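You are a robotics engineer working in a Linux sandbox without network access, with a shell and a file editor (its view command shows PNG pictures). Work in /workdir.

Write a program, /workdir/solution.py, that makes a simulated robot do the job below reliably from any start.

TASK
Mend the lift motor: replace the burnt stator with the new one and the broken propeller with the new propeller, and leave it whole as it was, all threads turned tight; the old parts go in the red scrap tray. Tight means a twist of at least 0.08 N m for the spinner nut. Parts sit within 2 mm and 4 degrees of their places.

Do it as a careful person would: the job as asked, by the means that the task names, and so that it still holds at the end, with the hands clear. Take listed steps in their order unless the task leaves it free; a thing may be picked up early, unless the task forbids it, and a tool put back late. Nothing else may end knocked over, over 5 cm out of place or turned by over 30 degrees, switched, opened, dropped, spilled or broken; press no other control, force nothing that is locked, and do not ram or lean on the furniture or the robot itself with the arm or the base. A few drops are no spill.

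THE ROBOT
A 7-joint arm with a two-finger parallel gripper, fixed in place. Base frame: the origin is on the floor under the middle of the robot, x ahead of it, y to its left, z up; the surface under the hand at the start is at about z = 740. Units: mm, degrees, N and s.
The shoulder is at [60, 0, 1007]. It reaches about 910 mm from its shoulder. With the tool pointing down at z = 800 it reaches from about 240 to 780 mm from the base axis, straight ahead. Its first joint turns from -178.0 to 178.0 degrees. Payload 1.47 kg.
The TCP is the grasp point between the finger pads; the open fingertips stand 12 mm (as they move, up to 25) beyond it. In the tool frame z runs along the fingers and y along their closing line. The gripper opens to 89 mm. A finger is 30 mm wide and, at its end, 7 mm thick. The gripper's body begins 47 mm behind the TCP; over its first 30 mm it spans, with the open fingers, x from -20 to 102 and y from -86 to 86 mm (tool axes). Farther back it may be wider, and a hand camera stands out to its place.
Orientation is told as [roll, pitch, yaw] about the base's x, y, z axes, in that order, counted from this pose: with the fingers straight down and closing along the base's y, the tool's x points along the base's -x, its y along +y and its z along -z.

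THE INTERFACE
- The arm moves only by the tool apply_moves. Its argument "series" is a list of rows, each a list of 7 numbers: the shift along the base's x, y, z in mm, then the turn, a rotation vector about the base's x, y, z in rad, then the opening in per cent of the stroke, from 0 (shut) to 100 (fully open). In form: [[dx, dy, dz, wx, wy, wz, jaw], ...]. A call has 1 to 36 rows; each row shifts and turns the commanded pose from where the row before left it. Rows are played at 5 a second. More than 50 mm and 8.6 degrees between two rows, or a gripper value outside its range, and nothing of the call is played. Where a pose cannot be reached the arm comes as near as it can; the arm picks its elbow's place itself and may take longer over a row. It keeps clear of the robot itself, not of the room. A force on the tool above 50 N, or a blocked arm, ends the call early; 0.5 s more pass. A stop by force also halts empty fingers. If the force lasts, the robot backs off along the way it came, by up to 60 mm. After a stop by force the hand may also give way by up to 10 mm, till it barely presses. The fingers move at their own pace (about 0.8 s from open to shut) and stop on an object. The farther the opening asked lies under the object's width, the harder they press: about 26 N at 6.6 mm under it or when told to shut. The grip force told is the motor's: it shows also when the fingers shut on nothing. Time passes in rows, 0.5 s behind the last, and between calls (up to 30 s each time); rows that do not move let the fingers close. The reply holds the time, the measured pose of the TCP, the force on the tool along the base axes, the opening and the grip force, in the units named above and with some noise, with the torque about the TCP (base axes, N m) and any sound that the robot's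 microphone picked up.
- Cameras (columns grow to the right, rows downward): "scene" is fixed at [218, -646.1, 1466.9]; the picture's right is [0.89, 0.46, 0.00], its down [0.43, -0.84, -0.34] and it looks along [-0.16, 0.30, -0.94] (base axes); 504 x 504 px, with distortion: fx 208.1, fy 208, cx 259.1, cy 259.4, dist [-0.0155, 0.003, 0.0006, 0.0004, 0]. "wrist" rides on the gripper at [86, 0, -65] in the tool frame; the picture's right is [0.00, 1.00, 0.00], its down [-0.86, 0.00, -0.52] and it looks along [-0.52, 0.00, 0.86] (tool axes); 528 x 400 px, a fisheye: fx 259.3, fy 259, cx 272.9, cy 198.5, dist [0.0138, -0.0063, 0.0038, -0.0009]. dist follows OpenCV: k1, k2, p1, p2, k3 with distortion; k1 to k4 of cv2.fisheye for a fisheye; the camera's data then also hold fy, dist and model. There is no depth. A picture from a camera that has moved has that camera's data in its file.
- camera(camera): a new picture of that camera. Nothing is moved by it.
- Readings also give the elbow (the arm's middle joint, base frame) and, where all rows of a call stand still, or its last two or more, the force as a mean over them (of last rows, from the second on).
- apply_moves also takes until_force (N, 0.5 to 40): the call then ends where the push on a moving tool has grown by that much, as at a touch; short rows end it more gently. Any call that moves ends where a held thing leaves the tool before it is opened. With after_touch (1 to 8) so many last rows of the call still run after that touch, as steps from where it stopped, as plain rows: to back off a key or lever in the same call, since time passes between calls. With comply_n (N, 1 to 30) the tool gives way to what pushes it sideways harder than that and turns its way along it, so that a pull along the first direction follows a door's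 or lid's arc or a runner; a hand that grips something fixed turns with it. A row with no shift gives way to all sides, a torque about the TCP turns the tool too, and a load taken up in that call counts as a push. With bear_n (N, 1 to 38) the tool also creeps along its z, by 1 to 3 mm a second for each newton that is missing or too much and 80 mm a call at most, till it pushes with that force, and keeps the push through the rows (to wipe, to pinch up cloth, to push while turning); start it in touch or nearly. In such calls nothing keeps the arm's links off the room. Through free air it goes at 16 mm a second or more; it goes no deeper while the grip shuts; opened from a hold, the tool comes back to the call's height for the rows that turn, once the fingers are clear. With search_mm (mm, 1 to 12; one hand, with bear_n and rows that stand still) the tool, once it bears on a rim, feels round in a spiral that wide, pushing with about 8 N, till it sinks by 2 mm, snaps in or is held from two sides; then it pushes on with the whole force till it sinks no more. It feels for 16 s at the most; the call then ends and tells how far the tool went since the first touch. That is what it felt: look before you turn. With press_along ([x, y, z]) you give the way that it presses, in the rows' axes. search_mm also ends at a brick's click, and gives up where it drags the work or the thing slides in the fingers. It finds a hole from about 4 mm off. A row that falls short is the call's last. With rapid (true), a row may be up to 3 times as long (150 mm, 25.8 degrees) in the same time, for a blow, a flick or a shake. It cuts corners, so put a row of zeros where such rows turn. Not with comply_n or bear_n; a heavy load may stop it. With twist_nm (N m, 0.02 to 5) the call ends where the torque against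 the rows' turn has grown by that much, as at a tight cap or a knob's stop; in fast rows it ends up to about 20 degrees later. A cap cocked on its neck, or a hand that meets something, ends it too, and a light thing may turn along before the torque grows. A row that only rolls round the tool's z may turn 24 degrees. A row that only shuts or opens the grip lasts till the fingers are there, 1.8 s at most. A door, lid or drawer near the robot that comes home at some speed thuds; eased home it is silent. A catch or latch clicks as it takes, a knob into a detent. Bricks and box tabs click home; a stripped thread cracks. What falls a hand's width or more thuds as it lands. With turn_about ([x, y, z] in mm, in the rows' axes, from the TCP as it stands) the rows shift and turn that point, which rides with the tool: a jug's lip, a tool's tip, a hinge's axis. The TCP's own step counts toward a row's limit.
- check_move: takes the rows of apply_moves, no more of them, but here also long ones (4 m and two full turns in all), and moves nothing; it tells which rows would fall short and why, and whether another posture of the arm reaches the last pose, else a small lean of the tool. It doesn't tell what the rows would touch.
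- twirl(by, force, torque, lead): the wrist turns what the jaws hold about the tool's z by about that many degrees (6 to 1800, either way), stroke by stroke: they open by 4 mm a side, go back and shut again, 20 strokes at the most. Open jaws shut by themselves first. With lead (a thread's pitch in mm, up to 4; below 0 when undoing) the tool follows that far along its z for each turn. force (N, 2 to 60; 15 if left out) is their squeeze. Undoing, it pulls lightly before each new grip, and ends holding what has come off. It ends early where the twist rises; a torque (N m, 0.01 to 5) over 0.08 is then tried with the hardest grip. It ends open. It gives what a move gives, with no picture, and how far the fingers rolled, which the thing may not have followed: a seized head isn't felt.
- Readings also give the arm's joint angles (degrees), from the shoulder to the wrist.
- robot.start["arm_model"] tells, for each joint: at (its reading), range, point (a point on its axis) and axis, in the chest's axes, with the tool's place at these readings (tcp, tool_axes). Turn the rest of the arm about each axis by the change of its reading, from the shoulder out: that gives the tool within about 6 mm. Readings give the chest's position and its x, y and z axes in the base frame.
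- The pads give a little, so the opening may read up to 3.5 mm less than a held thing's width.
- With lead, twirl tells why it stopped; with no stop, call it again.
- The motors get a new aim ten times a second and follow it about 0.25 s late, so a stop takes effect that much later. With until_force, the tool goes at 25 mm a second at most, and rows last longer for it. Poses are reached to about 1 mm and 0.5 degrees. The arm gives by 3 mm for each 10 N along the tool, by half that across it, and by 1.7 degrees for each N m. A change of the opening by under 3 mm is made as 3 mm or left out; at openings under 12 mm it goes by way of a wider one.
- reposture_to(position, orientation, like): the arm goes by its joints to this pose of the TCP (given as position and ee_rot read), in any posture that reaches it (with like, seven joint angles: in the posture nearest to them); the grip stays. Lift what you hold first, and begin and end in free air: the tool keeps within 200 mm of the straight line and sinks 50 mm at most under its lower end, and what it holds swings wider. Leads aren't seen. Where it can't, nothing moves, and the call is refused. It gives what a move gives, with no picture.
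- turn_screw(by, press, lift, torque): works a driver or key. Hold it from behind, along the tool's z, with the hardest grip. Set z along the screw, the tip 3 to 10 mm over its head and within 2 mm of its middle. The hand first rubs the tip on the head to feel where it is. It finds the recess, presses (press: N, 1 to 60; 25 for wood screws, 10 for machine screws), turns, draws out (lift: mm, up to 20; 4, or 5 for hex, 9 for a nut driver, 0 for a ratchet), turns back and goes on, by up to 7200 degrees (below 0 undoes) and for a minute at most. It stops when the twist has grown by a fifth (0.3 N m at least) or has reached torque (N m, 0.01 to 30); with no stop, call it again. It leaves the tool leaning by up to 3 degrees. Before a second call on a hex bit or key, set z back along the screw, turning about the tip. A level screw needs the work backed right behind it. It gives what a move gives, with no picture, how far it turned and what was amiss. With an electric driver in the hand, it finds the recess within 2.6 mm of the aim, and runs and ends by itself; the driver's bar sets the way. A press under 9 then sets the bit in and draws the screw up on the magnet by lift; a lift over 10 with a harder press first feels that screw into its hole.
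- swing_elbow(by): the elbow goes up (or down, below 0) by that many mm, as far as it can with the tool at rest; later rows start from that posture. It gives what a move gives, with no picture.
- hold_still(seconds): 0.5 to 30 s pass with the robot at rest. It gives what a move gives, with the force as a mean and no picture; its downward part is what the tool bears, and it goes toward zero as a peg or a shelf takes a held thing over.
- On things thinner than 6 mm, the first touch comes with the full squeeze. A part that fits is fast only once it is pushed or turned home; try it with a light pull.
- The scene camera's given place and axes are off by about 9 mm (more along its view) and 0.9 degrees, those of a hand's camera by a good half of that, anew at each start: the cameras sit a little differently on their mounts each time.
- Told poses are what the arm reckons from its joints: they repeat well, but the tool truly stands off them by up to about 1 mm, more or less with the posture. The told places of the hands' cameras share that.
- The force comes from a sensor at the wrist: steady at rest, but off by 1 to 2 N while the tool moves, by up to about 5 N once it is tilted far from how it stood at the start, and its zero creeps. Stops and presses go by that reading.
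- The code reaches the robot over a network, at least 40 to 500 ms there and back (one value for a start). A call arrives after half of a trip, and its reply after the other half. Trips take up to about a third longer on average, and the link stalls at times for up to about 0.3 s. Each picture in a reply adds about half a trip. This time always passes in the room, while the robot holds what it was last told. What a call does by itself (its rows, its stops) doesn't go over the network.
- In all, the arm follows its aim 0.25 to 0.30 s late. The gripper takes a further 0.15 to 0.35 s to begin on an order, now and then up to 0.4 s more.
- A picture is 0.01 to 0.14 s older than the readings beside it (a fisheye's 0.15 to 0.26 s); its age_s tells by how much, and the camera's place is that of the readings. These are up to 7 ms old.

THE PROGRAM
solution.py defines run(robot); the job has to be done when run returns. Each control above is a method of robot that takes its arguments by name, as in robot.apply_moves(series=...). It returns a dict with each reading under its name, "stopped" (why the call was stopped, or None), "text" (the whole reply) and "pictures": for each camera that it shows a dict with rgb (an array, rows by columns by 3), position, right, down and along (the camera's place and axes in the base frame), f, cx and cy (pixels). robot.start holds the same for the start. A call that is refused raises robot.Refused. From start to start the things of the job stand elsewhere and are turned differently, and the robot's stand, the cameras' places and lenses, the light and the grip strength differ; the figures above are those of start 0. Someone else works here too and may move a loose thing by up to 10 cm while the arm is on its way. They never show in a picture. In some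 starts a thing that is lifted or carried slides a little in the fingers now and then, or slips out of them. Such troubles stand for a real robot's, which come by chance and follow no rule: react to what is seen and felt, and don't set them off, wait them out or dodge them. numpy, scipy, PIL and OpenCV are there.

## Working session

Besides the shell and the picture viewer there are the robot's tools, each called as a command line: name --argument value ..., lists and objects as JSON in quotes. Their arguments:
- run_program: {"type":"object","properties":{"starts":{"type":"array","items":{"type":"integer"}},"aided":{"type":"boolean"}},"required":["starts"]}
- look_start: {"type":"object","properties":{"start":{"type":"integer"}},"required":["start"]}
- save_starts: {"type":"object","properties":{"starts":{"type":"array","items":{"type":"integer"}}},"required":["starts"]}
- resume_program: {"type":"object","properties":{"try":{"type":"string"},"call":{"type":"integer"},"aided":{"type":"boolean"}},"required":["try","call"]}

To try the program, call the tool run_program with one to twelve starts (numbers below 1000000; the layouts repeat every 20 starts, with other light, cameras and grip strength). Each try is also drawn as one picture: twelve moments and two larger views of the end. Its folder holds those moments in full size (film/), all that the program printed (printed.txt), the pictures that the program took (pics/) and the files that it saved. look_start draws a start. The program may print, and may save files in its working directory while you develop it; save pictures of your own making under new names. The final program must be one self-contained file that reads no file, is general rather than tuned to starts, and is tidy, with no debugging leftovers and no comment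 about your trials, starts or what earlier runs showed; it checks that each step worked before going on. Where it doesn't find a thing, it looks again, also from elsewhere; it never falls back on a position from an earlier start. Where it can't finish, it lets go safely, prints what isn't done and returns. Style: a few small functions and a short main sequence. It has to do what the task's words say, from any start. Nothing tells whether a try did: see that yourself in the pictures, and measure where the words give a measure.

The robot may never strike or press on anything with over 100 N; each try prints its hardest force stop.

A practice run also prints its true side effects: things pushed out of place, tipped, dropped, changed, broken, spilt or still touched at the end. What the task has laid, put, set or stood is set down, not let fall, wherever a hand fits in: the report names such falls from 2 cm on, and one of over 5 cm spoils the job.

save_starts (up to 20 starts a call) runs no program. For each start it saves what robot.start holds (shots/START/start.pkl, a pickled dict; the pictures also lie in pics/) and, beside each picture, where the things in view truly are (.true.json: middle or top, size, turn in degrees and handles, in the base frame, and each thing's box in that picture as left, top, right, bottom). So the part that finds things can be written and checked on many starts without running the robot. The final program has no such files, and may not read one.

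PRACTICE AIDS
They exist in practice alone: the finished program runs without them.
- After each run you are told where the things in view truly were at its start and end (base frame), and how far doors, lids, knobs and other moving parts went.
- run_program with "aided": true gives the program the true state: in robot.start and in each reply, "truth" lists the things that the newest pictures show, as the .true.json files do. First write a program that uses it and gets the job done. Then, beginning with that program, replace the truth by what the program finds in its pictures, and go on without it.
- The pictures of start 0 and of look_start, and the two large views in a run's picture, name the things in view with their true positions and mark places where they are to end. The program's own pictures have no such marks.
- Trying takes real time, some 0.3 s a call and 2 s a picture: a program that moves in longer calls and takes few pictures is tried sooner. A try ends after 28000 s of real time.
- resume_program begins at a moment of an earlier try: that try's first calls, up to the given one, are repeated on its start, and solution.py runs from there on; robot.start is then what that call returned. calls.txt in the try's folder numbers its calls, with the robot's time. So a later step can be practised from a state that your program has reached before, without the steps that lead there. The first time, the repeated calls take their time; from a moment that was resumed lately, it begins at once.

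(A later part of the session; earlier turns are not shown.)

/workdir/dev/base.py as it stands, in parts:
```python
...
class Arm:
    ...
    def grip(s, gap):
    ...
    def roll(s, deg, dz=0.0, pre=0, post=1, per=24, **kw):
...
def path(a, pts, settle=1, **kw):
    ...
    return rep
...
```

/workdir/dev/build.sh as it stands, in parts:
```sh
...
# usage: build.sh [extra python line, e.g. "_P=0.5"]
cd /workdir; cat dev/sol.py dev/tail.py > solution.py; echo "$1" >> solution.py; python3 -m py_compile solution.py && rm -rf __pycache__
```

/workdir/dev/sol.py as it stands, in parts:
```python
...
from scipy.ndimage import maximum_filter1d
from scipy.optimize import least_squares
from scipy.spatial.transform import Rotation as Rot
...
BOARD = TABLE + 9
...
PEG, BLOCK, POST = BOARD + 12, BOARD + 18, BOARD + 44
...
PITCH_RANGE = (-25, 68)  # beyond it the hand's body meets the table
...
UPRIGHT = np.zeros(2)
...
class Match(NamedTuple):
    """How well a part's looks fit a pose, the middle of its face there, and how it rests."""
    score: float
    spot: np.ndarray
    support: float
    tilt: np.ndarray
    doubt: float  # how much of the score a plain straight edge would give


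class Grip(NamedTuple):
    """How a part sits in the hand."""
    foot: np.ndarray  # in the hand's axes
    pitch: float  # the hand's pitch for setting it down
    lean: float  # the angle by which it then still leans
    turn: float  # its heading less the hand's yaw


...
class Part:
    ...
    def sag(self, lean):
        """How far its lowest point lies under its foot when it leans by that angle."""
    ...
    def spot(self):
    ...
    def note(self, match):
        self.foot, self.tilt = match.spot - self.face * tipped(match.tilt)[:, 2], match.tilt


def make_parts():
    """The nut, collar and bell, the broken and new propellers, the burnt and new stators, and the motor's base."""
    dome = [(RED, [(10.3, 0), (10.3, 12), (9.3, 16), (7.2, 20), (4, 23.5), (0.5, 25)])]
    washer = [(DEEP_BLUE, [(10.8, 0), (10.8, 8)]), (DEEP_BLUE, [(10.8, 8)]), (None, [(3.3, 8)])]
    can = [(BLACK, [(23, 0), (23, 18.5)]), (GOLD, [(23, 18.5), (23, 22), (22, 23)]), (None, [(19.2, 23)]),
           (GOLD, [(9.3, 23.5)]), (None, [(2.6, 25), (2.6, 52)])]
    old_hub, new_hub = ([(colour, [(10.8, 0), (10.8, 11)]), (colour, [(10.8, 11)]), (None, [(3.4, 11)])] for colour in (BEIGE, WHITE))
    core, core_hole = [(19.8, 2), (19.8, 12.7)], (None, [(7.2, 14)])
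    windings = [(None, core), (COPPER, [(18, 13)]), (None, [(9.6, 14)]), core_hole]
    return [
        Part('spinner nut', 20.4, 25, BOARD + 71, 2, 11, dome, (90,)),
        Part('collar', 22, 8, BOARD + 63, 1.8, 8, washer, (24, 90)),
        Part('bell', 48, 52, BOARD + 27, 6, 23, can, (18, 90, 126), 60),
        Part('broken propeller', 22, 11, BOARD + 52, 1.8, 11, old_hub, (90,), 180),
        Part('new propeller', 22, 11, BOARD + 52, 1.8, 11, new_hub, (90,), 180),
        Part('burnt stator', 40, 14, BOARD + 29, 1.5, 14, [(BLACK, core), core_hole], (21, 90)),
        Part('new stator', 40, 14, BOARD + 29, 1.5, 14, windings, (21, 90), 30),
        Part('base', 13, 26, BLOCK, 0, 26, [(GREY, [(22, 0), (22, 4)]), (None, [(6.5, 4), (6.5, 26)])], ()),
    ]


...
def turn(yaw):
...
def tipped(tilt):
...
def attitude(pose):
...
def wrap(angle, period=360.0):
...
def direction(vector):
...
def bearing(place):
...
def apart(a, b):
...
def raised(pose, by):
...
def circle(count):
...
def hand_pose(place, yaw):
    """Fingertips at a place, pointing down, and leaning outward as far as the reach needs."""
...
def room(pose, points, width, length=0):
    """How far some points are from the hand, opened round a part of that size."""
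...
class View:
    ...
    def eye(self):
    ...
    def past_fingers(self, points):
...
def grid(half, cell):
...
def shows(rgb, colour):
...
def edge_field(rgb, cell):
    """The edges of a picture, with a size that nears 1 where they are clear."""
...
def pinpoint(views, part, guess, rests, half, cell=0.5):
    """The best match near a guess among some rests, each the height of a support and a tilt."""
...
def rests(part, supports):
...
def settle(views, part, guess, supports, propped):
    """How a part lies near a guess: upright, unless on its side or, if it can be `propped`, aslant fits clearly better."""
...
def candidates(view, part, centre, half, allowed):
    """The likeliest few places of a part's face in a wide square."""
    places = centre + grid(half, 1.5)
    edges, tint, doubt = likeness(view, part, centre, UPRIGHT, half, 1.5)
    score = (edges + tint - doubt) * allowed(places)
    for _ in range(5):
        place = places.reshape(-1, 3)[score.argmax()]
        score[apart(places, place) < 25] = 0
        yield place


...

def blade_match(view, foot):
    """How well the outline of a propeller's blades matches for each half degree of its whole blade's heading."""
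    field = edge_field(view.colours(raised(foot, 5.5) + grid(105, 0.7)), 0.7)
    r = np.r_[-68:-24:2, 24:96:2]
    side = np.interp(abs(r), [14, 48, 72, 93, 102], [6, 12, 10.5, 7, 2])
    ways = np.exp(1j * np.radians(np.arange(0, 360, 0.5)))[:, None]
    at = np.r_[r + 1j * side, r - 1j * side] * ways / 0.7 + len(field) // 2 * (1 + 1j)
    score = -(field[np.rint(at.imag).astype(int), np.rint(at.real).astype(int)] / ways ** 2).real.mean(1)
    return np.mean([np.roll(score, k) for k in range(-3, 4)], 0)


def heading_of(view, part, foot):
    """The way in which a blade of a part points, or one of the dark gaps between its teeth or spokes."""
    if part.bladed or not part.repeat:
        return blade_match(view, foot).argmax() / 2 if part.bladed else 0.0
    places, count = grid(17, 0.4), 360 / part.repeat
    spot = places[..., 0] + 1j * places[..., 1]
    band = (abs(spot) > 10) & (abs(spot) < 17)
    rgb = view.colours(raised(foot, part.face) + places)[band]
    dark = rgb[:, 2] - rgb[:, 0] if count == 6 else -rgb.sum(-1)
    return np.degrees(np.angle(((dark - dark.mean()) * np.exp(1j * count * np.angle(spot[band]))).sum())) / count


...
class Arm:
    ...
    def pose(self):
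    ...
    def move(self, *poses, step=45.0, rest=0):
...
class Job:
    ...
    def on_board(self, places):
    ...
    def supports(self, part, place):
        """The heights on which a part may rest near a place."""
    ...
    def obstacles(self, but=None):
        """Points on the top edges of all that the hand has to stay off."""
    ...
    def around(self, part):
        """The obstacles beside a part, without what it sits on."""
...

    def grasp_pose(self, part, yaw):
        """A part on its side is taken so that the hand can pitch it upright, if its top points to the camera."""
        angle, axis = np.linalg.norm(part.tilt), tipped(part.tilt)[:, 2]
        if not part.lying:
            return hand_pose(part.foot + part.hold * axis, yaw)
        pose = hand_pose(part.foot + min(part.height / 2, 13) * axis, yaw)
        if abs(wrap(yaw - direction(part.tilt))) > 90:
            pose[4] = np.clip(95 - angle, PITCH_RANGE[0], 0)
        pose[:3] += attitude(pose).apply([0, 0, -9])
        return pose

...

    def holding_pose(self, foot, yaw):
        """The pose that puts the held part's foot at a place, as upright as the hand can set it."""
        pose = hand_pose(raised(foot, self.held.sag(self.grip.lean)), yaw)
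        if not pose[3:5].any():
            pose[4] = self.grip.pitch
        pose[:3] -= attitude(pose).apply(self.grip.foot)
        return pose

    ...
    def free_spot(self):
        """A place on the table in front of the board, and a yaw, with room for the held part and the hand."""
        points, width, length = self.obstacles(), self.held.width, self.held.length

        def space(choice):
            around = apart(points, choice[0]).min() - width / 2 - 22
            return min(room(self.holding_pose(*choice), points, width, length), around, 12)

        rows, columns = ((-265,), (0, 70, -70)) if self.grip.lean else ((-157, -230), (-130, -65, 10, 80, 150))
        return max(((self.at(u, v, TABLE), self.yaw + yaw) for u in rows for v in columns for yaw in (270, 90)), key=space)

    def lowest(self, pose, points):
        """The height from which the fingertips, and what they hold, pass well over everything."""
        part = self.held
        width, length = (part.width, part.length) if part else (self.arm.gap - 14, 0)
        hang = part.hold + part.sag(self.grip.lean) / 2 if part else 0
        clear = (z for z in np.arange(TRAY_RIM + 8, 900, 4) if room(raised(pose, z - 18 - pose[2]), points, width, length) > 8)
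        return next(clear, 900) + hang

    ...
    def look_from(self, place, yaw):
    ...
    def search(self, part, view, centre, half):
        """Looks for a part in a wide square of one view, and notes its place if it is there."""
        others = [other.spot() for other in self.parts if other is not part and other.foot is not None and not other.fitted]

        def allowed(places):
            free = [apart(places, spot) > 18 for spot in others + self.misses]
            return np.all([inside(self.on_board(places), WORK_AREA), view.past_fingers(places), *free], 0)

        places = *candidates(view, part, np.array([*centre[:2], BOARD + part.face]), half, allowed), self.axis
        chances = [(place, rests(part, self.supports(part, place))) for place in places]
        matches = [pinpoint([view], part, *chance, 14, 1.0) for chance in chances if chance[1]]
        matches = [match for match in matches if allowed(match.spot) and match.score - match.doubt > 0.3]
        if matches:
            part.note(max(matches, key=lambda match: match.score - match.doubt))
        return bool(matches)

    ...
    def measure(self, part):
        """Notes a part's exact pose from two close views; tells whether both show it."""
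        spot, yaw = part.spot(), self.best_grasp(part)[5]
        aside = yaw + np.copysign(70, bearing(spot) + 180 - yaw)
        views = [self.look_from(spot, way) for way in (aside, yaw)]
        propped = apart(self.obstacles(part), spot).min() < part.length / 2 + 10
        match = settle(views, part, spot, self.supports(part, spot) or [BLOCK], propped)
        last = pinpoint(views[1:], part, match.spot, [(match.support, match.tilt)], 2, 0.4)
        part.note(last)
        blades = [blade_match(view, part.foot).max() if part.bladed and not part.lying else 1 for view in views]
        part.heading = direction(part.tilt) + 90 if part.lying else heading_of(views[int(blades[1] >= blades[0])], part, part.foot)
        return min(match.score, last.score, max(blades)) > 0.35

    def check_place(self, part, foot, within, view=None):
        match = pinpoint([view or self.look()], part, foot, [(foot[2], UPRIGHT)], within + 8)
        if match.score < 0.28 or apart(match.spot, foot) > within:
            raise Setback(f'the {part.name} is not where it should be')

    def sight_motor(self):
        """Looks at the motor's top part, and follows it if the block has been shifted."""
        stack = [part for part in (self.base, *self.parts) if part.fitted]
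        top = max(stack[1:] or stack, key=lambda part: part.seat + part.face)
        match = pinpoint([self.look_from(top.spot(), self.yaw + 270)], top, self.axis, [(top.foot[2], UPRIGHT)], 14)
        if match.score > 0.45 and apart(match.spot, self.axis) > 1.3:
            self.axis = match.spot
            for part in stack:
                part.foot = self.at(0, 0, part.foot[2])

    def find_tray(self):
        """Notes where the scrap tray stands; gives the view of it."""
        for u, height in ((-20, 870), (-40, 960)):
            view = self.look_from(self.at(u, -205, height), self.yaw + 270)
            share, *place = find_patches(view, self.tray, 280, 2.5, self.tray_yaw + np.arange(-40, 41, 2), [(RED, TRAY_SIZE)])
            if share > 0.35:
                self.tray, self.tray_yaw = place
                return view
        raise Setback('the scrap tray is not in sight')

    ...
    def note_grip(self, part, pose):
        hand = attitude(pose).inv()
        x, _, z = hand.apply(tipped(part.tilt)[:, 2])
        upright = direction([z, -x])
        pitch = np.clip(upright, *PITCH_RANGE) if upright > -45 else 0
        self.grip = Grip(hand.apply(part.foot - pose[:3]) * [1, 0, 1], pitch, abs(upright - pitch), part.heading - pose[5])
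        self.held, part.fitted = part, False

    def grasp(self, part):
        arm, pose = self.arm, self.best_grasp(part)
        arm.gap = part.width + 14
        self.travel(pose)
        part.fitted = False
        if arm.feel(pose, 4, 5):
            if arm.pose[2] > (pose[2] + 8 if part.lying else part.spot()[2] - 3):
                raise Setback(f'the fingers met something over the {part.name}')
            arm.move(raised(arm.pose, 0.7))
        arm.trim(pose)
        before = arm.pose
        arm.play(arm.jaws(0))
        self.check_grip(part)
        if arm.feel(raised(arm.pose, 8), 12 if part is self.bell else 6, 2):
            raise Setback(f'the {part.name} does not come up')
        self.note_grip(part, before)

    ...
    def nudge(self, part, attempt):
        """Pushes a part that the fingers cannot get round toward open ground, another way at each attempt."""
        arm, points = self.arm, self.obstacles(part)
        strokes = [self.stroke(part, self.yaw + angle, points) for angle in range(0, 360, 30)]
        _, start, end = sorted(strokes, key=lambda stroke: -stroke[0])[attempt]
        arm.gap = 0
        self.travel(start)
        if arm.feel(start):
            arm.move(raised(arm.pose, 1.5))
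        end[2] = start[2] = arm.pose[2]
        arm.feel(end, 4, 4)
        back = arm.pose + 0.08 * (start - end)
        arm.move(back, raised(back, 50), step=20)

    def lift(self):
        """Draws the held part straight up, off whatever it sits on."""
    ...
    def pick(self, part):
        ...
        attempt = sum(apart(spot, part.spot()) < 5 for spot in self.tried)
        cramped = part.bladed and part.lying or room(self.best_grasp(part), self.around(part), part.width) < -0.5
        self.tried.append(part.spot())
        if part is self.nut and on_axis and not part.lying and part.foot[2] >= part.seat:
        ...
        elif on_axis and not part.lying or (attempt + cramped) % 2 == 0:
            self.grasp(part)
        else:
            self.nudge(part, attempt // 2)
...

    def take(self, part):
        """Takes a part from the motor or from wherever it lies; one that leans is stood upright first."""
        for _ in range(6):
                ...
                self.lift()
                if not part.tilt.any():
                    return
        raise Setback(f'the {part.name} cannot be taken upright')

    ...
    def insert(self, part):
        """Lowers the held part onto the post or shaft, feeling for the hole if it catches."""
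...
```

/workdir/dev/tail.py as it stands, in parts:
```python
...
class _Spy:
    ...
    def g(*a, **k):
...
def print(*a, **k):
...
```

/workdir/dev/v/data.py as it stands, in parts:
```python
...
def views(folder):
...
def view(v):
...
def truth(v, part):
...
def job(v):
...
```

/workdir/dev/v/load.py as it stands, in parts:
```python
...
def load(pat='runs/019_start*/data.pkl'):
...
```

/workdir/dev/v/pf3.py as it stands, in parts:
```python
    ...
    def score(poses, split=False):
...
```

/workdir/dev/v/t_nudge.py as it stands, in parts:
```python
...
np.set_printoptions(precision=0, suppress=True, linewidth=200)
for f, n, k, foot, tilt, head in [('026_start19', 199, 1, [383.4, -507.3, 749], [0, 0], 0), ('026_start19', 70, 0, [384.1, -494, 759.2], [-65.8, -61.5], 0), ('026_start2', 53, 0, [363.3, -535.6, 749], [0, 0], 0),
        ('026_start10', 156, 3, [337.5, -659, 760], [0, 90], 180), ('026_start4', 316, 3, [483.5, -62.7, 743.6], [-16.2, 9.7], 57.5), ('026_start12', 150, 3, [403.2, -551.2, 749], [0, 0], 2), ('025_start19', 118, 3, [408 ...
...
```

View /tmp/a.png

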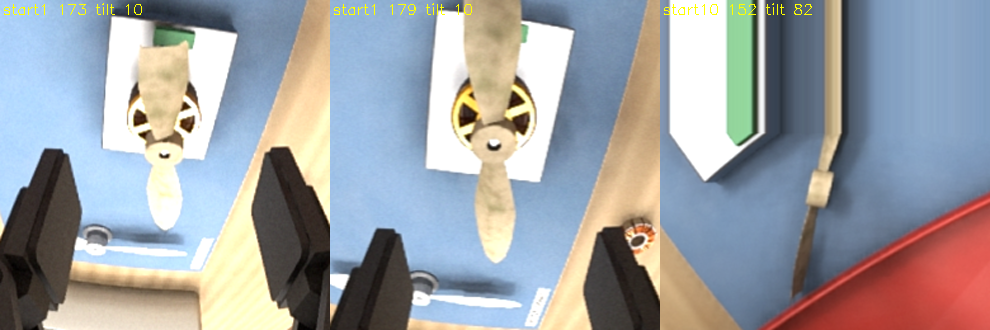

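```bash
cd /workdir && cp dev/sol.py dev/sol_v4.py && python3 - <<'E'
s = open('dev/sol.py').read()
def rep(a, b, n=1):
    global s
    assert s.count(a) == n, (a, s.count(a))
    s = s.replace(a, b)
rep("from scipy.optimize import least_squares", "from scipy.optimize import differential_evolution, least_squares")
rep("""    doubt: float  # how much of the score a plain straight edge would give
""", """    doubt: float = 0.0  # how much of the score a plain straight edge would give
    heading: float = 0.0
""")
rep("""        self.foot, self.tilt = match.spot - self.face * tipped(match.tilt)[:, 2], match.tilt
""", """        self.foot = match.spot - self.face * tipped(match.tilt)[:, 2]
        self.tilt, self.heading = match.tilt, match.heading
""")
rep("dome, (90,)),", "dome, (90, 117)),")
rep("old_hub, (90,), 180)", "old_hub, (), 180)")
rep("new_hub, (90,), 180)", "new_hub, (), 180)")
a, b = s.index("def blade_match("), s.index("    places, count = grid(17, 0.4)")
s = s[:a] + '''class Silhouette:
    """Tells how well the edges and the colour of a whole propeller match one view, for many poses of its hub."""
    R = np.r_[-66:-13:4, 14:95:4]
    EDGE = np.c_[R, np.interp(abs(R), [14, 48, 72, 94], [6, 12, 10.5, 6.5]), np.sign(R) * np.interp(abs(R), [14, 48, 94], [2.8, 4.2, 1])]
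    RING = np.c_[circle(20), np.zeros(20)]
    POINTS = np.vstack([EDGE, EDGE * [1, -1, -1], 10.8 * RING + [0, 0, 5.5], 3.4 * RING + [0, 0, 5.5]])
    TANGENTS = np.vstack([np.tile([1, 0, 0], (2 * len(R), 1)), *[np.cross(RING, [0, 0, 1])] * 2])

    def __init__(self, view, part):
        field = edge_field(view.rgb, 1.0)
        self.view, self.maps = view, np.float32(np.dstack([field.real, field.imag, shows(view.rgb, part.pieces[0][0])]))

    def scores(self, poses):
        axes, n = Rot.from_euler('xyz', poses[:, 3:], degrees=True).inv().as_matrix(), len(self.R)
        at, ahead = (self.view.pixels(points @ axes + poses[:, None, :3]) for points in (self.POINTS, self.POINTS + self.TANGENTS))
        on_edges, on_blades = (cv2.remap(self.maps, np.float32(pixels), None, cv2.INTER_LINEAR)
                               for pixels in (at, (at[:, :n] + at[:, n:2 * n]) / 2))
        edges = -(on_edges @ [1, 1j, 0] * np.exp(-2j * np.angle((ahead - at) @ [1, 1j]))).real
        return edges.mean(1) + 0.5 * np.minimum(on_blades[..., 2].mean(1) - 0.6, 0)


def spot_propeller(view, part, guesses):
    """The score and pose of the best rough fit of a propeller in one view, from guesses of a place and a support."""
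    hubs = [raised(pinpoint([view], part, place, [(support, UPRIGHT)], 14, 1.0).spot, -part.face / 2) for place, support in guesses]
    silhouette = Silhouette(view, part)

    def best(hub, rolls, pitches):
        poses = np.array([[*hub, roll, pitch, yaw] for roll in rolls for pitch in pitches for yaw in range(0, 360, 3)])
        scores = silhouette.scores(poses)
        return scores.max(), poses[scores.argmax()]

    hubs = sorted(hubs, key=lambda hub: -best(hub, (0, -50, 50), (0,))[0])[:4]
    return max((best(hub, (0, -40, 40, -80, 80), (0, -15, 15)) for hub in hubs), key=lambda fit: fit[0])


def settle_propeller(views, part, guess, supports):
    """How a propeller lies near a guess: its rough fit in the last view, refined in all of them."""
    silhouettes = [Silhouette(view, part) for view in views]
    _, rough = spot_propeller(views[-1], part, [(guess, support) for support in supports])
    steps = np.eye(6)
    steps[2, :2] = (rough[:2] - views[-1].eye[:2]) / (rough[2] - views[-1].eye[2])
    reach = np.array([4, 4, 25, 45, 25, 15])
    fit = differential_evolution(
        lambda x: -np.mean([silhouette.scores(rough + x.T @ steps) for silhouette in silhouettes], 0), np.c_[-reach, reach],
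        popsize=20, maxiter=70, tol=0, seed=0, polish=False, updating='deferred', vectorized=True)
    return propeller_match(part, -fit.fun, rough + fit.x @ steps, supports)


def propeller_match(part, score, pose, supports):
    """The match for a fitted pose; one that is nearly level on a support is taken to lie flat on it."""
    along, _, axis = attitude(pose).as_matrix().T
    axis, lean = axis * np.sign(axis[2]), np.degrees(np.arccos(abs(axis[2])))
    tilt, rest = lean * turn(direction(axis))[:2, 0], pose[2] - part.face / 2 * axis[2] - part.sag(lean)
    support = min(supports, key=lambda height: abs(height - rest))
    if lean < 5 and abs(support - rest) < 4:
        return Match(score, np.array([*pose[:2], support + part.face]), support, UPRIGHT, 0, direction(along))
    return Match(score, pose[:3] + part.face / 2 * axis, rest, tilt, 0, direction(along @ tipped(tilt)))


def heading_of(view, part, foot):
    """The way in which a blade of a part points, or one of the dark gaps between its teeth or spokes."""
    if part.bladed:
        scores = Silhouette(view, part).scores(np.array([[*raised(foot, part.face / 2), 0, 0, k / 2] for k in range(720)]))
        return np.mean([np.roll(scores, k) for k in range(-3, 4)], 0).argmax() / 2
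    if not part.repeat:
        return 0.0
''' + s[b:]
rep("""    for _ in range(5):
        place = places.reshape(-1, 3)[score.argmax()]
        score[apart(places, place) < 25] = 0
""", """    for _ in range(10 if part.bladed else 5):
        place = places.reshape(-1, 3)[score.argmax()]
        score[apart(places, place) < (10 if part.bladed else 25)] = 0
""")
rep("""        chances = [(place, rests(part, self.supports(part, place))) for place in places]
        matches = [pinpoint([view], part, *chance, 14, 1.0) for chance in chances if chance[1]]
""", """        chances = [(place, supports) for place in places if (supports := self.supports(part, place))]
        if part.bladed:
            guesses = [(place, support) for place, supports in chances for support in supports]
            matches = [propeller_match(part, *spot_propeller(view, part, guesses), [BOARD])]
        else:
            matches = [pinpoint([view], part, place, rests(part, supports), 14, 1.0) for place, supports in chances]
""")
a, b = s.index("        propped = apart(self.obstacles(part), spot)"), s.index("    def check_place(")
s = s[:a] + '''        supports, propped = self.supports(part, spot) or [BLOCK], apart(self.obstacles(part), spot).min() < part.width / 2 + 10
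        match = settle_propeller(views, part, spot, supports) if part.bladed else settle(views, part, spot, supports, propped)
        last = pinpoint(views[1:], part, match.spot, [(match.support, match.tilt)], 2, 0.4)
        part.note(last)
        part.heading = match.heading if part.bladed else heading_of(views[1], part, part.foot)
        return match.score > 0.45 if part.bladed else min(match.score, last.score) > 0.35

''' + s[b:]
open('dev/sol.py', 'w').write(s)
E
cat > dev/v/pf6.py <<'E'
import sys, time; sys.path.insert(0, '/workdir/dev/v')
from data import *
from sol import *
C = pickle.load(open('/tmp/props.pkl', 'rb')); half_ = int(sys.argv[1])
rng = np.random.default_rng(0); E = []; t0 = time.time()
def hub(t, name): return np.array(t['centre'], float) + (15 * turn(t['yaw'])[:, 0] if 'bro' in name else 0)
for i, (k, c) in enumerate(C.items()):
    t = c['t']; h = hub(t, k[1])
    if (t['tilt'] < 2 and rng.random() < 0.6) or i % 2 != half_: continue
    vis = lambda v, d: 20 < view(v).pixels(h)[0] < 508 and 20 < view(v).pixels(h)[1] < 380 and view(v).past_fingers(h) and np.linalg.norm(view(v).eye - h) < d
    far = [v for v in c['far'] if vis(v, 600)]; pairs = [p for p in c['pairs'] if vis(p[0], 230) and vis(p[1], 230)]
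    if not far or not pairs: continue
    j = job(far[0]); part = j.broken if 'bro' in k[1] else j.propeller
    for p in [j.burnt, j.bell]: p.foot, p.tilt, p.fitted = j.at(0, 0, p.seat), UPRIGHT, True
    t1 = time.time(); seen = j.search(part, view(far[0]), h + [20, -25, 0], 125); t2 = time.time()
    if not seen or apart(part.spot(), h) > 15:
        print(k[0], far[0]['n'], 'SEARCH', seen, 'tilt', t['tilt'], seen and (part.spot() - h).round())
        if not seen: continue
    V = [view(v) for v in pairs[0]]; j.look_from = lambda *a: V.pop(0)
    import sol; f = sol.settle_propeller; keep = []
    sol.settle_propeller = lambda *a: keep.append(f(*a)) or keep[-1]
    ok = j.measure(part); sol.settle_propeller = f
    mid = part.foot + 5.5 * tipped(part.tilt)[:, 2]; along = tipped(part.tilt) @ turn(part.heading)[:, 0]
    d = min((mid + s * 15 * ('bro' in k[1]) * along - t['centre'] for s in (1, -1)), key=np.linalg.norm)
    tt = min(t['tilt'], 180 - t['tilt']); e = (keep[0].score, np.linalg.norm(d[:2]), d[2], np.linalg.norm(part.tilt) - tt, wrap(direction(along) - t['yaw'], 180), t2 - t1, time.time() - t2); E.append(e)
    if e[1] > 2.5 or abs(e[2]) > 3 or abs(e[3]) > 7 or e[0] < 0.55 or abs(e[4]) > 3 or tt < 2 and part.tilt.any(): print(k[0], pairs[0][1]['n'], k[1][:3], 'tilt', tt, ok, 'score %.2f xy %.1f z %.1f tilt %.0f head %.0f' % e[:5])
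print(len(E), round(time.time() - t0)); print(np.percentile(np.abs(E), [5, 50, 90], axis=0).round(2))
E
cd dev/v; export OMP_NUM_THREADS=1 OPENBLAS_NUM_THREADS=1; (python3 pf6.py 0 > /tmp/e0 2>&1 &) ; python3 pf6.py 1 > /tmp/e1 2>&1; sleep 15; cat /tmp/e0 /tmp/e1
```

```text
/workdir/dev/sol.py:416: RuntimeWarning: invalid value encountered in arccos
  axis, lean = axis * np.sign(axis[2]), np.degrees(np.arccos(abs(axis[2])))
Traceback (most recent call last):
  File "/workdir/dev/v/pf6.py", line 22, in <module>
    ok = j.measure(part); sol.settle_propeller = f
  File "/workdir/dev/sol.py", line 774, in measure
    spot, yaw = part.spot(), self.best_grasp(part)[5]
                             ~~~~~~~~~~~~~~~^^^^^^
  File "/workdir/dev/sol.py", line 611, in best_grasp
    return poses[0] if part.fitted else max(poses, key=lambda pose: min(room(pose, points, part.width), 5))
                                        ~~~^^^^^^^^^^^^^^^^^^^^^^^^^^^^^^^^^^^^^^^^^^^^^^^^^^^^^^^^^^^^^^^^
ValueError: max() iterable argument is empty
```

```bash
cd /workdir && python3 - <<'E'
s = open('dev/sol.py').read()
def rep(a, b, n=1):
    global s
    assert s.count(a) == n, (a, s.count(a))
    s = s.replace(a, b)
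rep("np.degrees(np.arccos(abs(axis[2])))", "direction([abs(axis[2]), np.hypot(*axis[:2])])")
open('dev/sol.py', 'w').write(s)
E
cd dev/v; export OMP_NUM_THREADS=1 OPENBLAS_NUM_THREADS=1; python3 pf6.py 0 > /tmp/e0 2>&1 & cd /workdir/dev/v; export OMP_NUM_THREADS=1; python3 pf6.py 1 > /tmp/e1 2>&1; wait; cat /tmp/e0 /tmp/e1
```

```text
022_start9 401 new tilt 6 False score 0.39 xy 2.6 z -9.4 tilt 3 head 1
025_start6 125 SEARCH True tilt 20 [ 15.  20. -13.]
026_start10 152 SEARCH True tilt 82 [-113.   47.  -10.]
026_start10 176 bro tilt 82 False score 0.24 xy 130.0 z 9.5 tilt -25 head 43
32 104
[[0.53 0.15 0.15 0.   0.07 0.54 0.64]
 [0.81 0.98 0.5  0.   0.33 0.8  0.82]
 [0.87 1.46 0.91 1.   0.87 1.61 1.58]]
core 0.24 xy 130.0 z 9.5 tilt -25 head 43
Traceback (most recent call last):
  File "/workdir/dev/v/pf6.py", line 22, in <module>
    ok = j.measure(part); sol.settle_propeller = f
  File "/workdir/dev/sol.py", line 774, in measure
    spot, yaw = part.spot(), self.best_grasp(part)[5]
                             ~~~~~~~~~~~~~~~^^^^^^
  File "/workdir/dev/sol.py", line 611, in best_grasp
    return poses[0] if part.fitted else max(poses, key=lambda pose: min(room(pose, points, part.width), 5))
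                                        ~~~^^^^^^^^^^^^^^^^^^^^^^^^^^^^^^^^^^^^^^^^^^^^^^^^^^^^^^^^^^^^^^^^
ValueError: max() iterable argument is empty
026_start1 173 SEARCH True tilt 10 [ 10.  14. -10.]
026_start1 338 bro tilt 39 False score 0.41 xy 4.2 z -1.6 tilt 3 head 17
027_start1 428 SEARCH True tilt 22 [139. -93. -17.]
027_start1 432 bro tilt 22 False score 0.25 xy 156.5 z -22.0 tilt 24 head 52
32 85
[[0.52 0.32 0.03 0.   0.03 0.5  0.6 ]
 [0.79 0.89 0.5  0.   0.27 1.01 0.95]
 [0.84 1.58 0.62 2.34 0.82 1.47 1.47]]
```

```bash
cd /workdir/dev/v && cat > pf7.py <<'E'
import sys; sys.path.insert(0, '/workdir/dev/v')
from data import *
from sol import *
import sol
np.set_printoptions(precision=1, suppress=True, linewidth=200)
L = []
for f, ns, name in [('022_start9', (399, 401), 'new'), ('026_start1', (336, 338), 'bro'), ('027_start1', (428, 432), 'bro')]:
    vs = views('/workdir/runs/' + f); vv = [min(vs, key=lambda v: abs(v['n'] - n)) for n in ns]; V = [view(v) for v in vv]
    j = job(vv[0]); part = j.broken if name == 'bro' else j.propeller; t = truth(vv[1], part)
    for p in [j.burnt, j.bell]: p.foot, p.tilt, p.fitted = j.at(0, 0, p.seat), UPRIGHT, True
    h = np.array(t['centre'], float) + (15 * turn(t['yaw'])[:, 0] if name == 'bro' else 0)
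    S = [Silhouette(v, part) for v in V]
    w = np.array([6, 6, 8, 60, 30, 12]); x0 = np.r_[h, 0, 0, t['yaw'] + 180]
    r = differential_evolution(lambda x: -np.mean([s.scores(x.T) for s in S], 0), np.c_[x0 - w, x0 + w], popsize=30, maxiter=100, tol=0, seed=0, polish=False, updating='deferred', vectorized=True)
    print(f, t['tilt'], h, 'best', round(-r.fun, 2), r.x, [round(s.scores(r.x[None])[0], 2) for s in S], j.supports(part, h))
    for v in V:
        sc, p = spot_propeller(v, part, [(h, s) for s in j.supports(part, h)]); print('   rough', round(sc, 2), p)
        c = v.pixels(h); im = cv2.resize(cv2.getRectSubPix(np.clip(v.rgb[..., ::-1], 0, 255).astype(np.uint8), (300, 300), tuple(map(float, c))), (420, 420))
        for pose, col in ((r.x, (0, 255, 0)), (p, (0, 0, 255))):
            for q in v.pixels(attitude(pose).apply(Silhouette.POINTS) + pose[:3]): cv2.circle(im, tuple(map(int, (q - c) * 1.4 + 210)), 1, col, -1)
        L.append(im)
cv2.imwrite('/tmp/a.png', np.vstack([np.hstack(L[0::2]), np.hstack(L[1::2])]))
E
python3 pf7.py
```

```text
022_start9 174 [ 256. -379.  773.] best 0.49 [ 259.1 -376.1  780.3    4.2    5.   359.8] [np.float64(0.19), np.float64(0.8)] [740.0]
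   rough 0.14 [ 267.7 -387.2  745.5  -80.     0.    21. ]
   rough 0.31 [ 250.7 -378.2  745.5    0.   -15.     0. ]
026_start1 39 [ 359.4 -492.4  768. ] best 0.71 [ 359.1 -493.6  766.5  -36.4   -6.1  123.1] [np.float64(0.7), np.float64(0.71)] [749.0, 753.0, 765.0]
   rough 0.33 [ 366.7 -494.4  770.5    0.    15.   135. ]
   rough 0.41 [ 358.2 -499.7  754.5   40.    15.   141. ]
027_start1 22 [ 450.4 -393.6  776. ] best 0.7 [ 450.1 -394.   780.5  -18.5   11.8  346.6] [np.float64(0.75), np.float64(0.65)] [767.0, 799.0]
   rough 0.38 [ 453.4 -389.8  772.5    0.    15.   348. ]
   rough 0.46 [ 449.3 -396.4  772.5    0.     0.   354. ]
```

View /tmp/a.png

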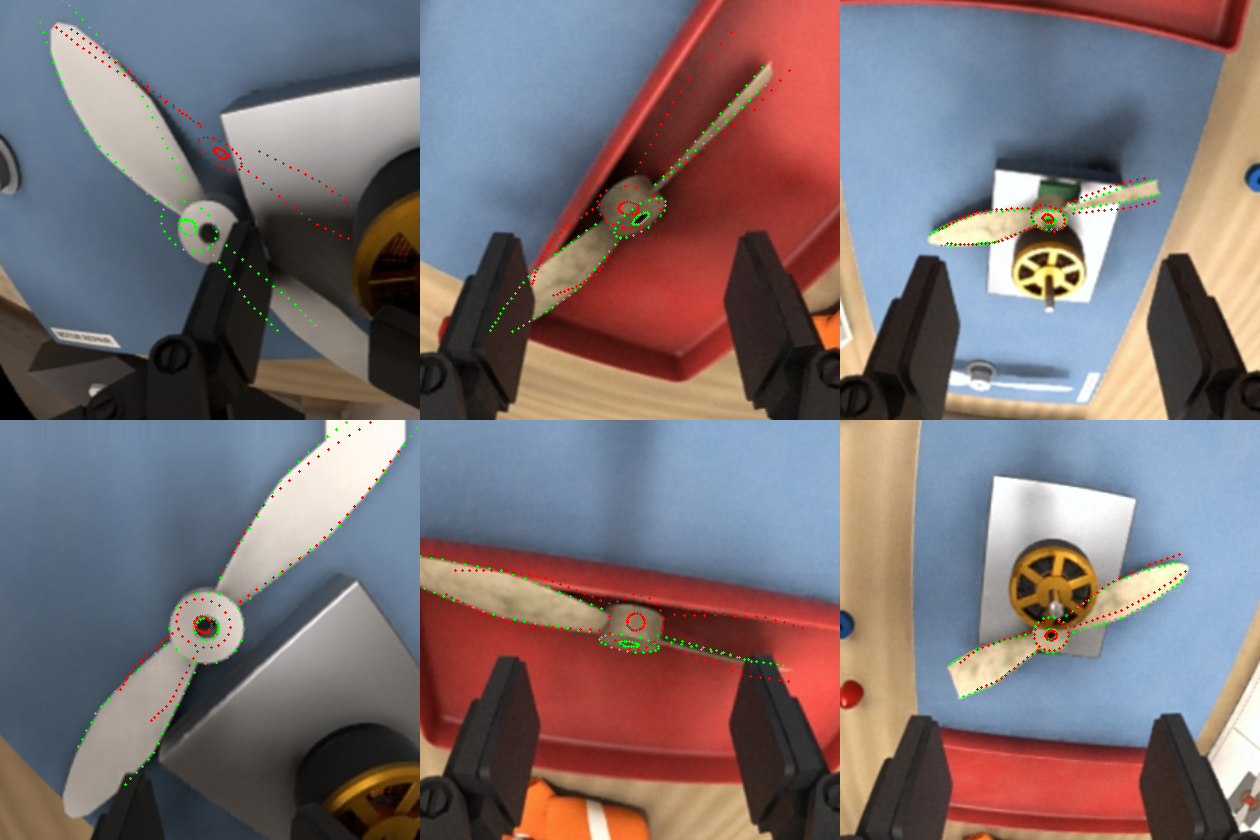

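```bash
cd /workdir && python3 - <<'E'
s = open('dev/sol.py').read()
def rep(a, b, n=1):
    global s
    assert s.count(a) == n, (a, s.count(a))
    s = s.replace(a, b)
a, b = s.index("def spot_propeller("), s.index("def heading_of(")
s = s[:a] + '''def fit_propeller(views, part, chances):
    """Fits a whole propeller from the likeliest few of some chances, each a place and the supports there."""
    silhouettes, eye = [Silhouette(view, part) for view in views], views[-1].eye
    turns = np.array([[roll, pitch, yaw] for roll in (0, -50, 50) for pitch in (0, -15, 15) for yaw in range(0, 360, 3)])

    def rough(place, support):
        hub = raised(pinpoint(views[-1:], part, place, [(support, UPRIGHT)], 14, 1.0).spot, -part.face / 2)
        poses = np.c_[np.tile(hub, (len(turns), 1)), turns]
        scores = silhouettes[-1].scores(poses)
        return scores.max(), poses[scores.argmax()], support

    def refined(pose):
        steps, reach = np.eye(6), np.array([7, 7, 25, 55, 25, 18])
        steps[2, :3] = (pose[:3] - eye) / (pose[2] - eye[2])
        fit = differential_evolution(
            lambda x: -np.mean([silhouette.scores(pose + x.T @ steps) for silhouette in silhouettes], 0), np.c_[-reach, reach],
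            x0=np.zeros(6), popsize=20, maxiter=80, tol=0, seed=0, polish=False, updating='deferred', vectorized=True)
        return -fit.fun, pose + fit.x @ steps

    starts = sorted((rough(place, support) for place, supports in chances for support in supports), key=lambda fit: -fit[0])
    return [propeller_match(part, *refined(pose), [start[2] for start in starts]) for _, pose, _ in starts[:3]]


def propeller_match(part, score, pose, supports):
    """The match for a fitted pose; one that is nearly level on a support is taken to lie flat on it."""
    along, _, axis = attitude(pose).as_matrix().T
    axis, lean = axis * np.sign(axis[2]), direction([abs(axis[2]), np.hypot(*axis[:2])])
    tilt, rest = lean * turn(direction(axis))[:2, 0], pose[2] - part.face / 2 * axis[2] - part.sag(lean)
    support = min(supports, key=lambda height: abs(height - rest))
    if lean < 5 and abs(support - rest) < 4:
        return Match(score, np.array([*pose[:2], support + part.face]), support, UPRIGHT, 0.15, direction(along))
    return Match(score, pose[:3] + part.face / 2 * axis, rest, tilt, 0.15, direction(along @ tipped(tilt)))


''' + s[b:]
rep("""            guesses = [(place, support) for place, supports in chances for support in supports]
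            matches = [propeller_match(part, *spot_propeller(view, part, guesses), [BOARD])]
""", """            matches = fit_propeller([view], part, chances)
""")
rep("""        match = settle_propeller(views, part, spot, supports) if part.bladed else settle(views, part, spot, supports, propped)
""", """        if part.bladed:
            match = max(fit_propeller(views, part, [(spot, supports)]), key=lambda match: match.score)
        else:
            match = settle(views, part, spot, supports, propped)
""")
open('dev/sol.py', 'w').write(s)
t = open('dev/v/pf6.py').read()
t = t.replace("f = sol.settle_propeller", "f = sol.fit_propeller").replace("sol.settle_propeller = lambda *a: keep.append(f(*a)) or keep[-1]", "sol.fit_propeller = lambda *a: keep.append(f(*a)) or keep[-1]").replace("sol.settle_propeller = f", "sol.fit_propeller = f").replace("keep[0].score", "max(m.score for m in keep[0])")
t = t.replace("    t1 = time.time();", "    if k[0] < '021' or k[0] == '022_start9': continue\n    t1 = time.time();")
open('dev/v/pf6.py', 'w').write(t)
E
cd dev/v; export OMP_NUM_THREADS=1 OPENBLAS_NUM_THREADS=1; python3 pf6.py 0 > /tmp/e0 2>&1 & cd /workdir/dev/v; export OMP_NUM_THREADS=1; python3 pf6.py 1 > /tmp/e1 2>&1; wait; cat /tmp/e0 /tmp/e1
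```

```text
026_start10 152 SEARCH False tilt 82 False
30 137
[[0.72 0.14 0.13 0.   0.04 1.35 0.58]
 [0.82 0.91 0.5  0.   0.3  1.8  0.95]
 [0.87 1.34 0.73 1.14 0.57 3.27 2.38]]
027_start1 428 SEARCH True tilt 22 [ 161. -112.  -35.]
027_start1 432 bro tilt 22 False score 0.19 xy 187.9 z -38.5 tilt 53 head 44
31 122
[[0.64 0.32 0.04 0.   0.03 1.32 0.58]
 [0.79 0.84 0.5  0.   0.27 2.01 1.13]
 [0.85 1.57 0.56 2.27 0.82 3.18 2.96]]
```

```bash
cd /workdir/dev/v && cat > pf8.py <<'E'
import sys; sys.path.insert(0, '/workdir/dev/v')
from data import *
from sol import *
np.set_printoptions(precision=0, suppress=True, linewidth=200)
vs = views('/workdir/runs/027_start1'); v = next(v for v in vs if v['n'] == 428); V = view(v); j = job(v); part = j.broken
for p in [j.burnt, j.bell]: p.foot, p.tilt, p.fitted = j.at(0, 0, p.seat), UPRIGHT, True
h = np.array([450.4, -393.6, 776]); c = np.array([*(h + [20, -25, 0])[:2], BOARD + 11])
print('ray at plane', V.eye + (h + [0, 0, 10] - V.eye) * (760 - V.eye[2]) / (786 - V.eye[2]))
P = list(candidates(V, part, c, 125, V.past_fingers))
for p in P:
    S = j.supports(part, p)
    print(p, S, [(round(m.score, 2), m.spot) for m in fit_propeller([V], part, [(p, S)])])
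E
python3 pf8.py
```

```text
ray at plane [ 461. -379.  760.]
[ 461. -378.  760.] [799.0] [(np.float64(0.1), array([ 455., -368.,  812.]))]
[ 496. -396.  760.] [749.0, 767.0] [(np.float64(0.49), array([ 513., -371.,  733.])), (np.float64(0.46), array([ 489., -388.,  767.]))]
[ 395. -303.  760.] [740.0, 749.0] [(np.float64(0.41), array([ 393., -317.,  772.])), (np.float64(0.41), array([ 392., -325.,  781.]))]
[ 457. -387.  760.] [767.0, 799.0] [(np.float64(0.77), array([ 456., -387.,  776.])), (np.float64(0.34), array([ 438., -410.,  818.]))]
[ 487. -392.  760.] [749.0, 767.0, 799.0] [(np.float64(0.4), array([ 475., -404.,  784.])), (np.float64(0.45), array([ 475., -403.,  780.])), (np.float64(0.09), array([ 465., -383.,  812.]))]
[ 505. -401.  760.] [749.0, 767.0] [(np.float64(0.49), array([ 513., -371.,  733.])), (np.float64(0.52), array([ 507., -407.,  784.]))]
[ 589. -486.  760.] [740.0, 749.0] [(np.float64(0.76), array([ 634., -496.,  727.])), (np.float64(0.76), array([ 606., -505.,  746.]))]
[ 565. -510.  760.] [740.0, 749.0] [(np.float64(0.51), array([ 557., -515.,  762.])), (np.float64(0.71), array([ 548., -522.,  782.]))]
[ 581. -494.  760.] [740.0, 749.0] [(np.float64(0.76), array([ 628., -497.,  733.])), (np.float64(0.77), array([ 628., -504.,  725.]))]
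[ 353. -347.  760.] [740.0, 749.0] [(np.float64(0.36), array([ 351., -327.,  729.])), (np.float64(0.36), array([ 352., -333.,  737.]))]
```

```bash
cd /workdir && python3 - <<'E'
s = open('dev/sol.py').read()
def rep(a, b, n=1):
    global s
    assert s.count(a) == n, (a, s.count(a))
    s = s.replace(a, b)
rep("[propeller_match(part, *refined(pose), [start[2] for start in starts]) for _, pose, _ in starts[:3]]",
    "[propeller_match(part, *refined(pose), eye, [start[2] for start in starts]) for _, pose, _ in starts[:4]]")
rep("def propeller_match(part, score, pose, supports):", "def propeller_match(part, score, pose, eye, supports):")
rep("""    support = min(supports, key=lambda height: abs(height - rest))
""", """    support = min(supports, key=lambda height: abs(height - rest))
    doubt = 0.6 - 0.45 * abs(axis @ (eye - pose[:3])) / np.linalg.norm(eye - pose[:3])
""")
rep("UPRIGHT, 0.15, direction(along))", "UPRIGHT, doubt, direction(along))")
rep("tilt, 0.15, direction(along @", "tilt, doubt, direction(along @")
rep("return match.score > 0.45 if part.bladed", "return match.score > 0.5 if part.bladed")

# off-centre grasps
a, b = s.index("    def grasp_pose("), s.index("    def holding_pose(")
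s = s[:a] + '''    def grasp_pose(self, part, yaw, shift):
        """A part on its side is taken so that the hand can pitch it upright, if its top points to the camera."""
        angle, axes = np.linalg.norm(part.tilt), tipped(part.tilt)
        if part.bladed:
            tips = part.face / 2 * axes[2, 2] + part.sag(angle) - (0 if shift else part.hold)
            return hand_pose(raised(part.foot + axes @ turn(yaw) @ [shift, 0, part.face / 2], -tips), yaw)
        foot = part.foot + shift * turn(yaw)[:, 0]
        if not part.lying:
            return hand_pose(foot + part.hold * axes[:, 2], yaw)
        pose = hand_pose(foot + min(part.height / 2, 13) * axes[:, 2], yaw)
        if abs(wrap(yaw - direction(part.tilt))) > 90:
            pose[4] = np.clip(95 - angle, PITCH_RANGE[0], 0)
        pose[:3] += attitude(pose).apply([0, 0, -9])
        return pose

    def best_grasp(self, part):
        """The handiest grasp that leaves room round a part, off its middle if need be, or else the one that leaves most."""
        if part.bladed:
            yaws = sorted(part.heading + np.array([0, 180]), key=lambda yaw: abs(wrap(yaw - self.yaw - 260)))
        elif part.tilt.any():
            yaws = direction(part.tilt) + np.array([180, 192, 168, 0, 12, -12])
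        else:
            yaws = self.yaw + 270 + np.array(sorted(range(-180, 180, 15), key=abs))
        points, grasps = self.around(part), []
        for shift in (0, 55, -55, 72, -72) if part.bladed else (0, 7, -7):
            for pose in (self.grasp_pose(part, yaw, shift) for yaw in yaws if abs(wrap(yaw - bearing(part.foot))) > 10):
                grasps.append(Grasp(pose, 8 if part.fitted else min(room(pose, points, part.width - 7), 8), shift))
        return max(grasps, key=lambda grasp: grasp.room - 6 * bool(grasp.shift))

''' + s[b:]
rep('''class Grip(NamedTuple):
    """How a part sits in the hand."""
    foot: np.ndarray  # in the hand's axes
''', '''class Grasp(NamedTuple):
    """A way to take a part."""
    pose: np.ndarray
    room: float  # round the fingers when they are only just open
    shift: float  # from the part's middle


class Grip(NamedTuple):
    """How a part sits in the hand."""
    foot: np.ndarray  # in the hand's axes
    length: float  # twice as far as it reaches out ahead or behind
''')
rep("self.best_grasp(part)[5]", "self.best_grasp(part).pose[5]", 2)
rep("""        self.grip = Grip(hand.apply(part.foot - pose[:3]) * [1, 0, 1], pitch, abs(upright - pitch), part.heading - pose[5])
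""", """        foot = hand.apply(part.foot - pose[:3]) * [1, 0, 1]
        self.grip = Grip(foot, part.length + 2 * abs(foot[0]), pitch, abs(upright - pitch), part.heading - pose[5])
""")
rep("points, width, length = self.obstacles(), self.held.width, self.held.length", "points, width, length = self.obstacles(), self.held.width, self.grip.length")
rep("(part.width, part.length) if part else", "(part.width, self.grip.length) if part else")
rep("""    def grasp(self, part):
        arm, pose = self.arm, self.best_grasp(part)
        arm.gap = part.width + 14
""", """    def grasp(self, part, grasp):
        arm, pose = self.arm, grasp.pose
        arm.gap = part.width + np.clip(6 + 2 * grasp.room, 7, 14)
""")
rep("if arm.pose[2] > (pose[2] + 8 if part.lying else part.spot()[2] - 3):", "if arm.pose[2] - pose[2] > (8 if part.lying else part.face - part.hold - 3):")
rep("""        cramped = part.bladed and part.lying or room(self.best_grasp(part), self.around(part), part.width) < -0.5
""", """        grasp = self.best_grasp(part)
        cramped = part.bladed and part.lying or grasp.room < 0
""")
rep("            self.grasp(part)\n", "            self.grasp(part, grasp)\n")
rep("""                if not part.tilt.any():
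                    return
""", """                if not part.tilt.any() and abs(self.grip.foot[0]) < 4:
                    return
""")
rep('"""Takes a part from the motor or from wherever it lies; one that leans is stood upright first."""', '"""Takes a part from the motor or from wherever it lies, by way of the table if it is held askew."""')
rep("""        arm.move(back, raised(back, 50), step=20)
""", """        arm.move(back, raised(back, 50), step=20)
        self.sight_motor()
""")
a, b = s.index("    def sight_motor("), s.index("    def find_tray(")
s = s[:a] + '''    def sight_motor(self):
        """Looks at the motor's top part, and follows it if the block has been shifted or the propeller turned."""
        stack = [part for part in (self.base, *self.parts) if part.fitted]
        top = max(stack[1:] or stack, key=lambda part: part.seat + part.face)
        view = self.look_from(top.spot(), self.yaw + 270)
        match = pinpoint([view], top, self.axis, [(top.foot[2], UPRIGHT)], 14)
        if match.score > 0.45 and apart(match.spot, self.axis) > 1.3:
            self.axis = match.spot
        for part in stack:
            part.foot = self.at(0, 0, part.foot[2])
            part.heading = heading_of(view, part, part.foot)

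''' + s[b:]
open('dev/sol.py', 'w').write(s)
E
cd dev/v; export OMP_NUM_THREADS=1 OPENBLAS_NUM_THREADS=1; python3 pf6.py 0 > /tmp/e0 2>&1 & cd /workdir/dev/v; export OMP_NUM_THREADS=1; python3 pf6.py 1 > /tmp/e1 2>&1; wait; cat /tmp/e0 /tmp/e1
cd /workdir; python3 - <<'E'
import re
t = open('dev/v/t_nudge.py').read()
a = t.index("    t0 = time.time()")
t = t[:a] + """    t0 = time.time(); g = j.best_grasp(p)
    print(p.name, j.on_board(p.spot())[:2], 'head', round(head - j.yaw), f'room {g.room:.1f} shift {g.shift} yaw {wrap(g.pose[5] - j.yaw):.0f} z {g.pose[2]:.1f} {time.time() - t0:.1f}s')
"""
t = t.replace("('026_start2', 53,", "('027_start19', 70, 0, [389.7, -588.2, 749], [0, 0], 0), ('027_start19', 70, 0, [341.2, -533.1, 749], [0, 0], 0), ('027_start1', 500, 3, [417.3, -420.2, 749], [0, 0], 308.5), ('027_start1', 500, 3, [447, -397, 774], [-8, 20], 346.6), ('026_start2', 53,")
open('dev/v/t_grasp.py', 'w').write(t)
E
python3 dev/v/t_grasp.py
```

```text
025_start6 125 SEARCH False tilt 20 False
026_start10 152 SEARCH False tilt 82 False
29 132
[[0.71 0.2  0.11 0.   0.05 1.67 0.59]
 [0.82 0.94 0.5  0.   0.32 2.07 0.86]
 [0.87 1.34 0.67 1.02 0.58 2.35 1.71]]
027_start1 428 SEARCH False tilt 22 False
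30 112
[[0.67 0.32 0.04 0.   0.03 1.66 0.6 ]
 [0.8  0.82 0.5  0.   0.28 2.13 1.08]
 [0.85 1.49 0.51 1.97 0.75 2.48 1.85]]
collar [-63. -13.] head 45 room 4.7 shift 0 yaw 0 z 750.8 0.0s
spinner nut [-72. -14.] head 45 room -8.9 shift 0 yaw -80 z 750.2 0.0s
spinner nut [ -1. -66.] head 45 room -14.7 shift 0 yaw 90 z 751.0 0.0s
spinner nut [-74. -61.] head 45 room 8.0 shift 0 yaw 0 z 751.0 0.0s
broken propeller [ -0. -77.] head 354 room 8.0 shift -72 yaw 174 z 749.0 0.0s
broken propeller [  1. -38.] head 392 room 8.0 shift 72 yaw 32 z 785.2 0.0s
spinner nut [-56. -48.] head 46 room 4.6 shift -7 yaw 0 z 751.0 0.0s
broken propeller [  5. -95.] head 225 room 4.9 shift 0 yaw 45 z 750.8 0.0s
broken propeller [-112.  -35.] head 58 room 8.0 shift 55 yaw -122 z 739.5 0.0s
broken propeller [ 32. -80.] head 47 room -2.8 shift 0 yaw -133 z 750.8 0.0s
broken propeller [ 26. -66.] head 374 room 3.9 shift -55 yaw -166 z 749.0 0.0s
broken propeller [ 29. -50.] head 56 room 8.0 shift 72 yaw 56 z 779.5 0.0s
```

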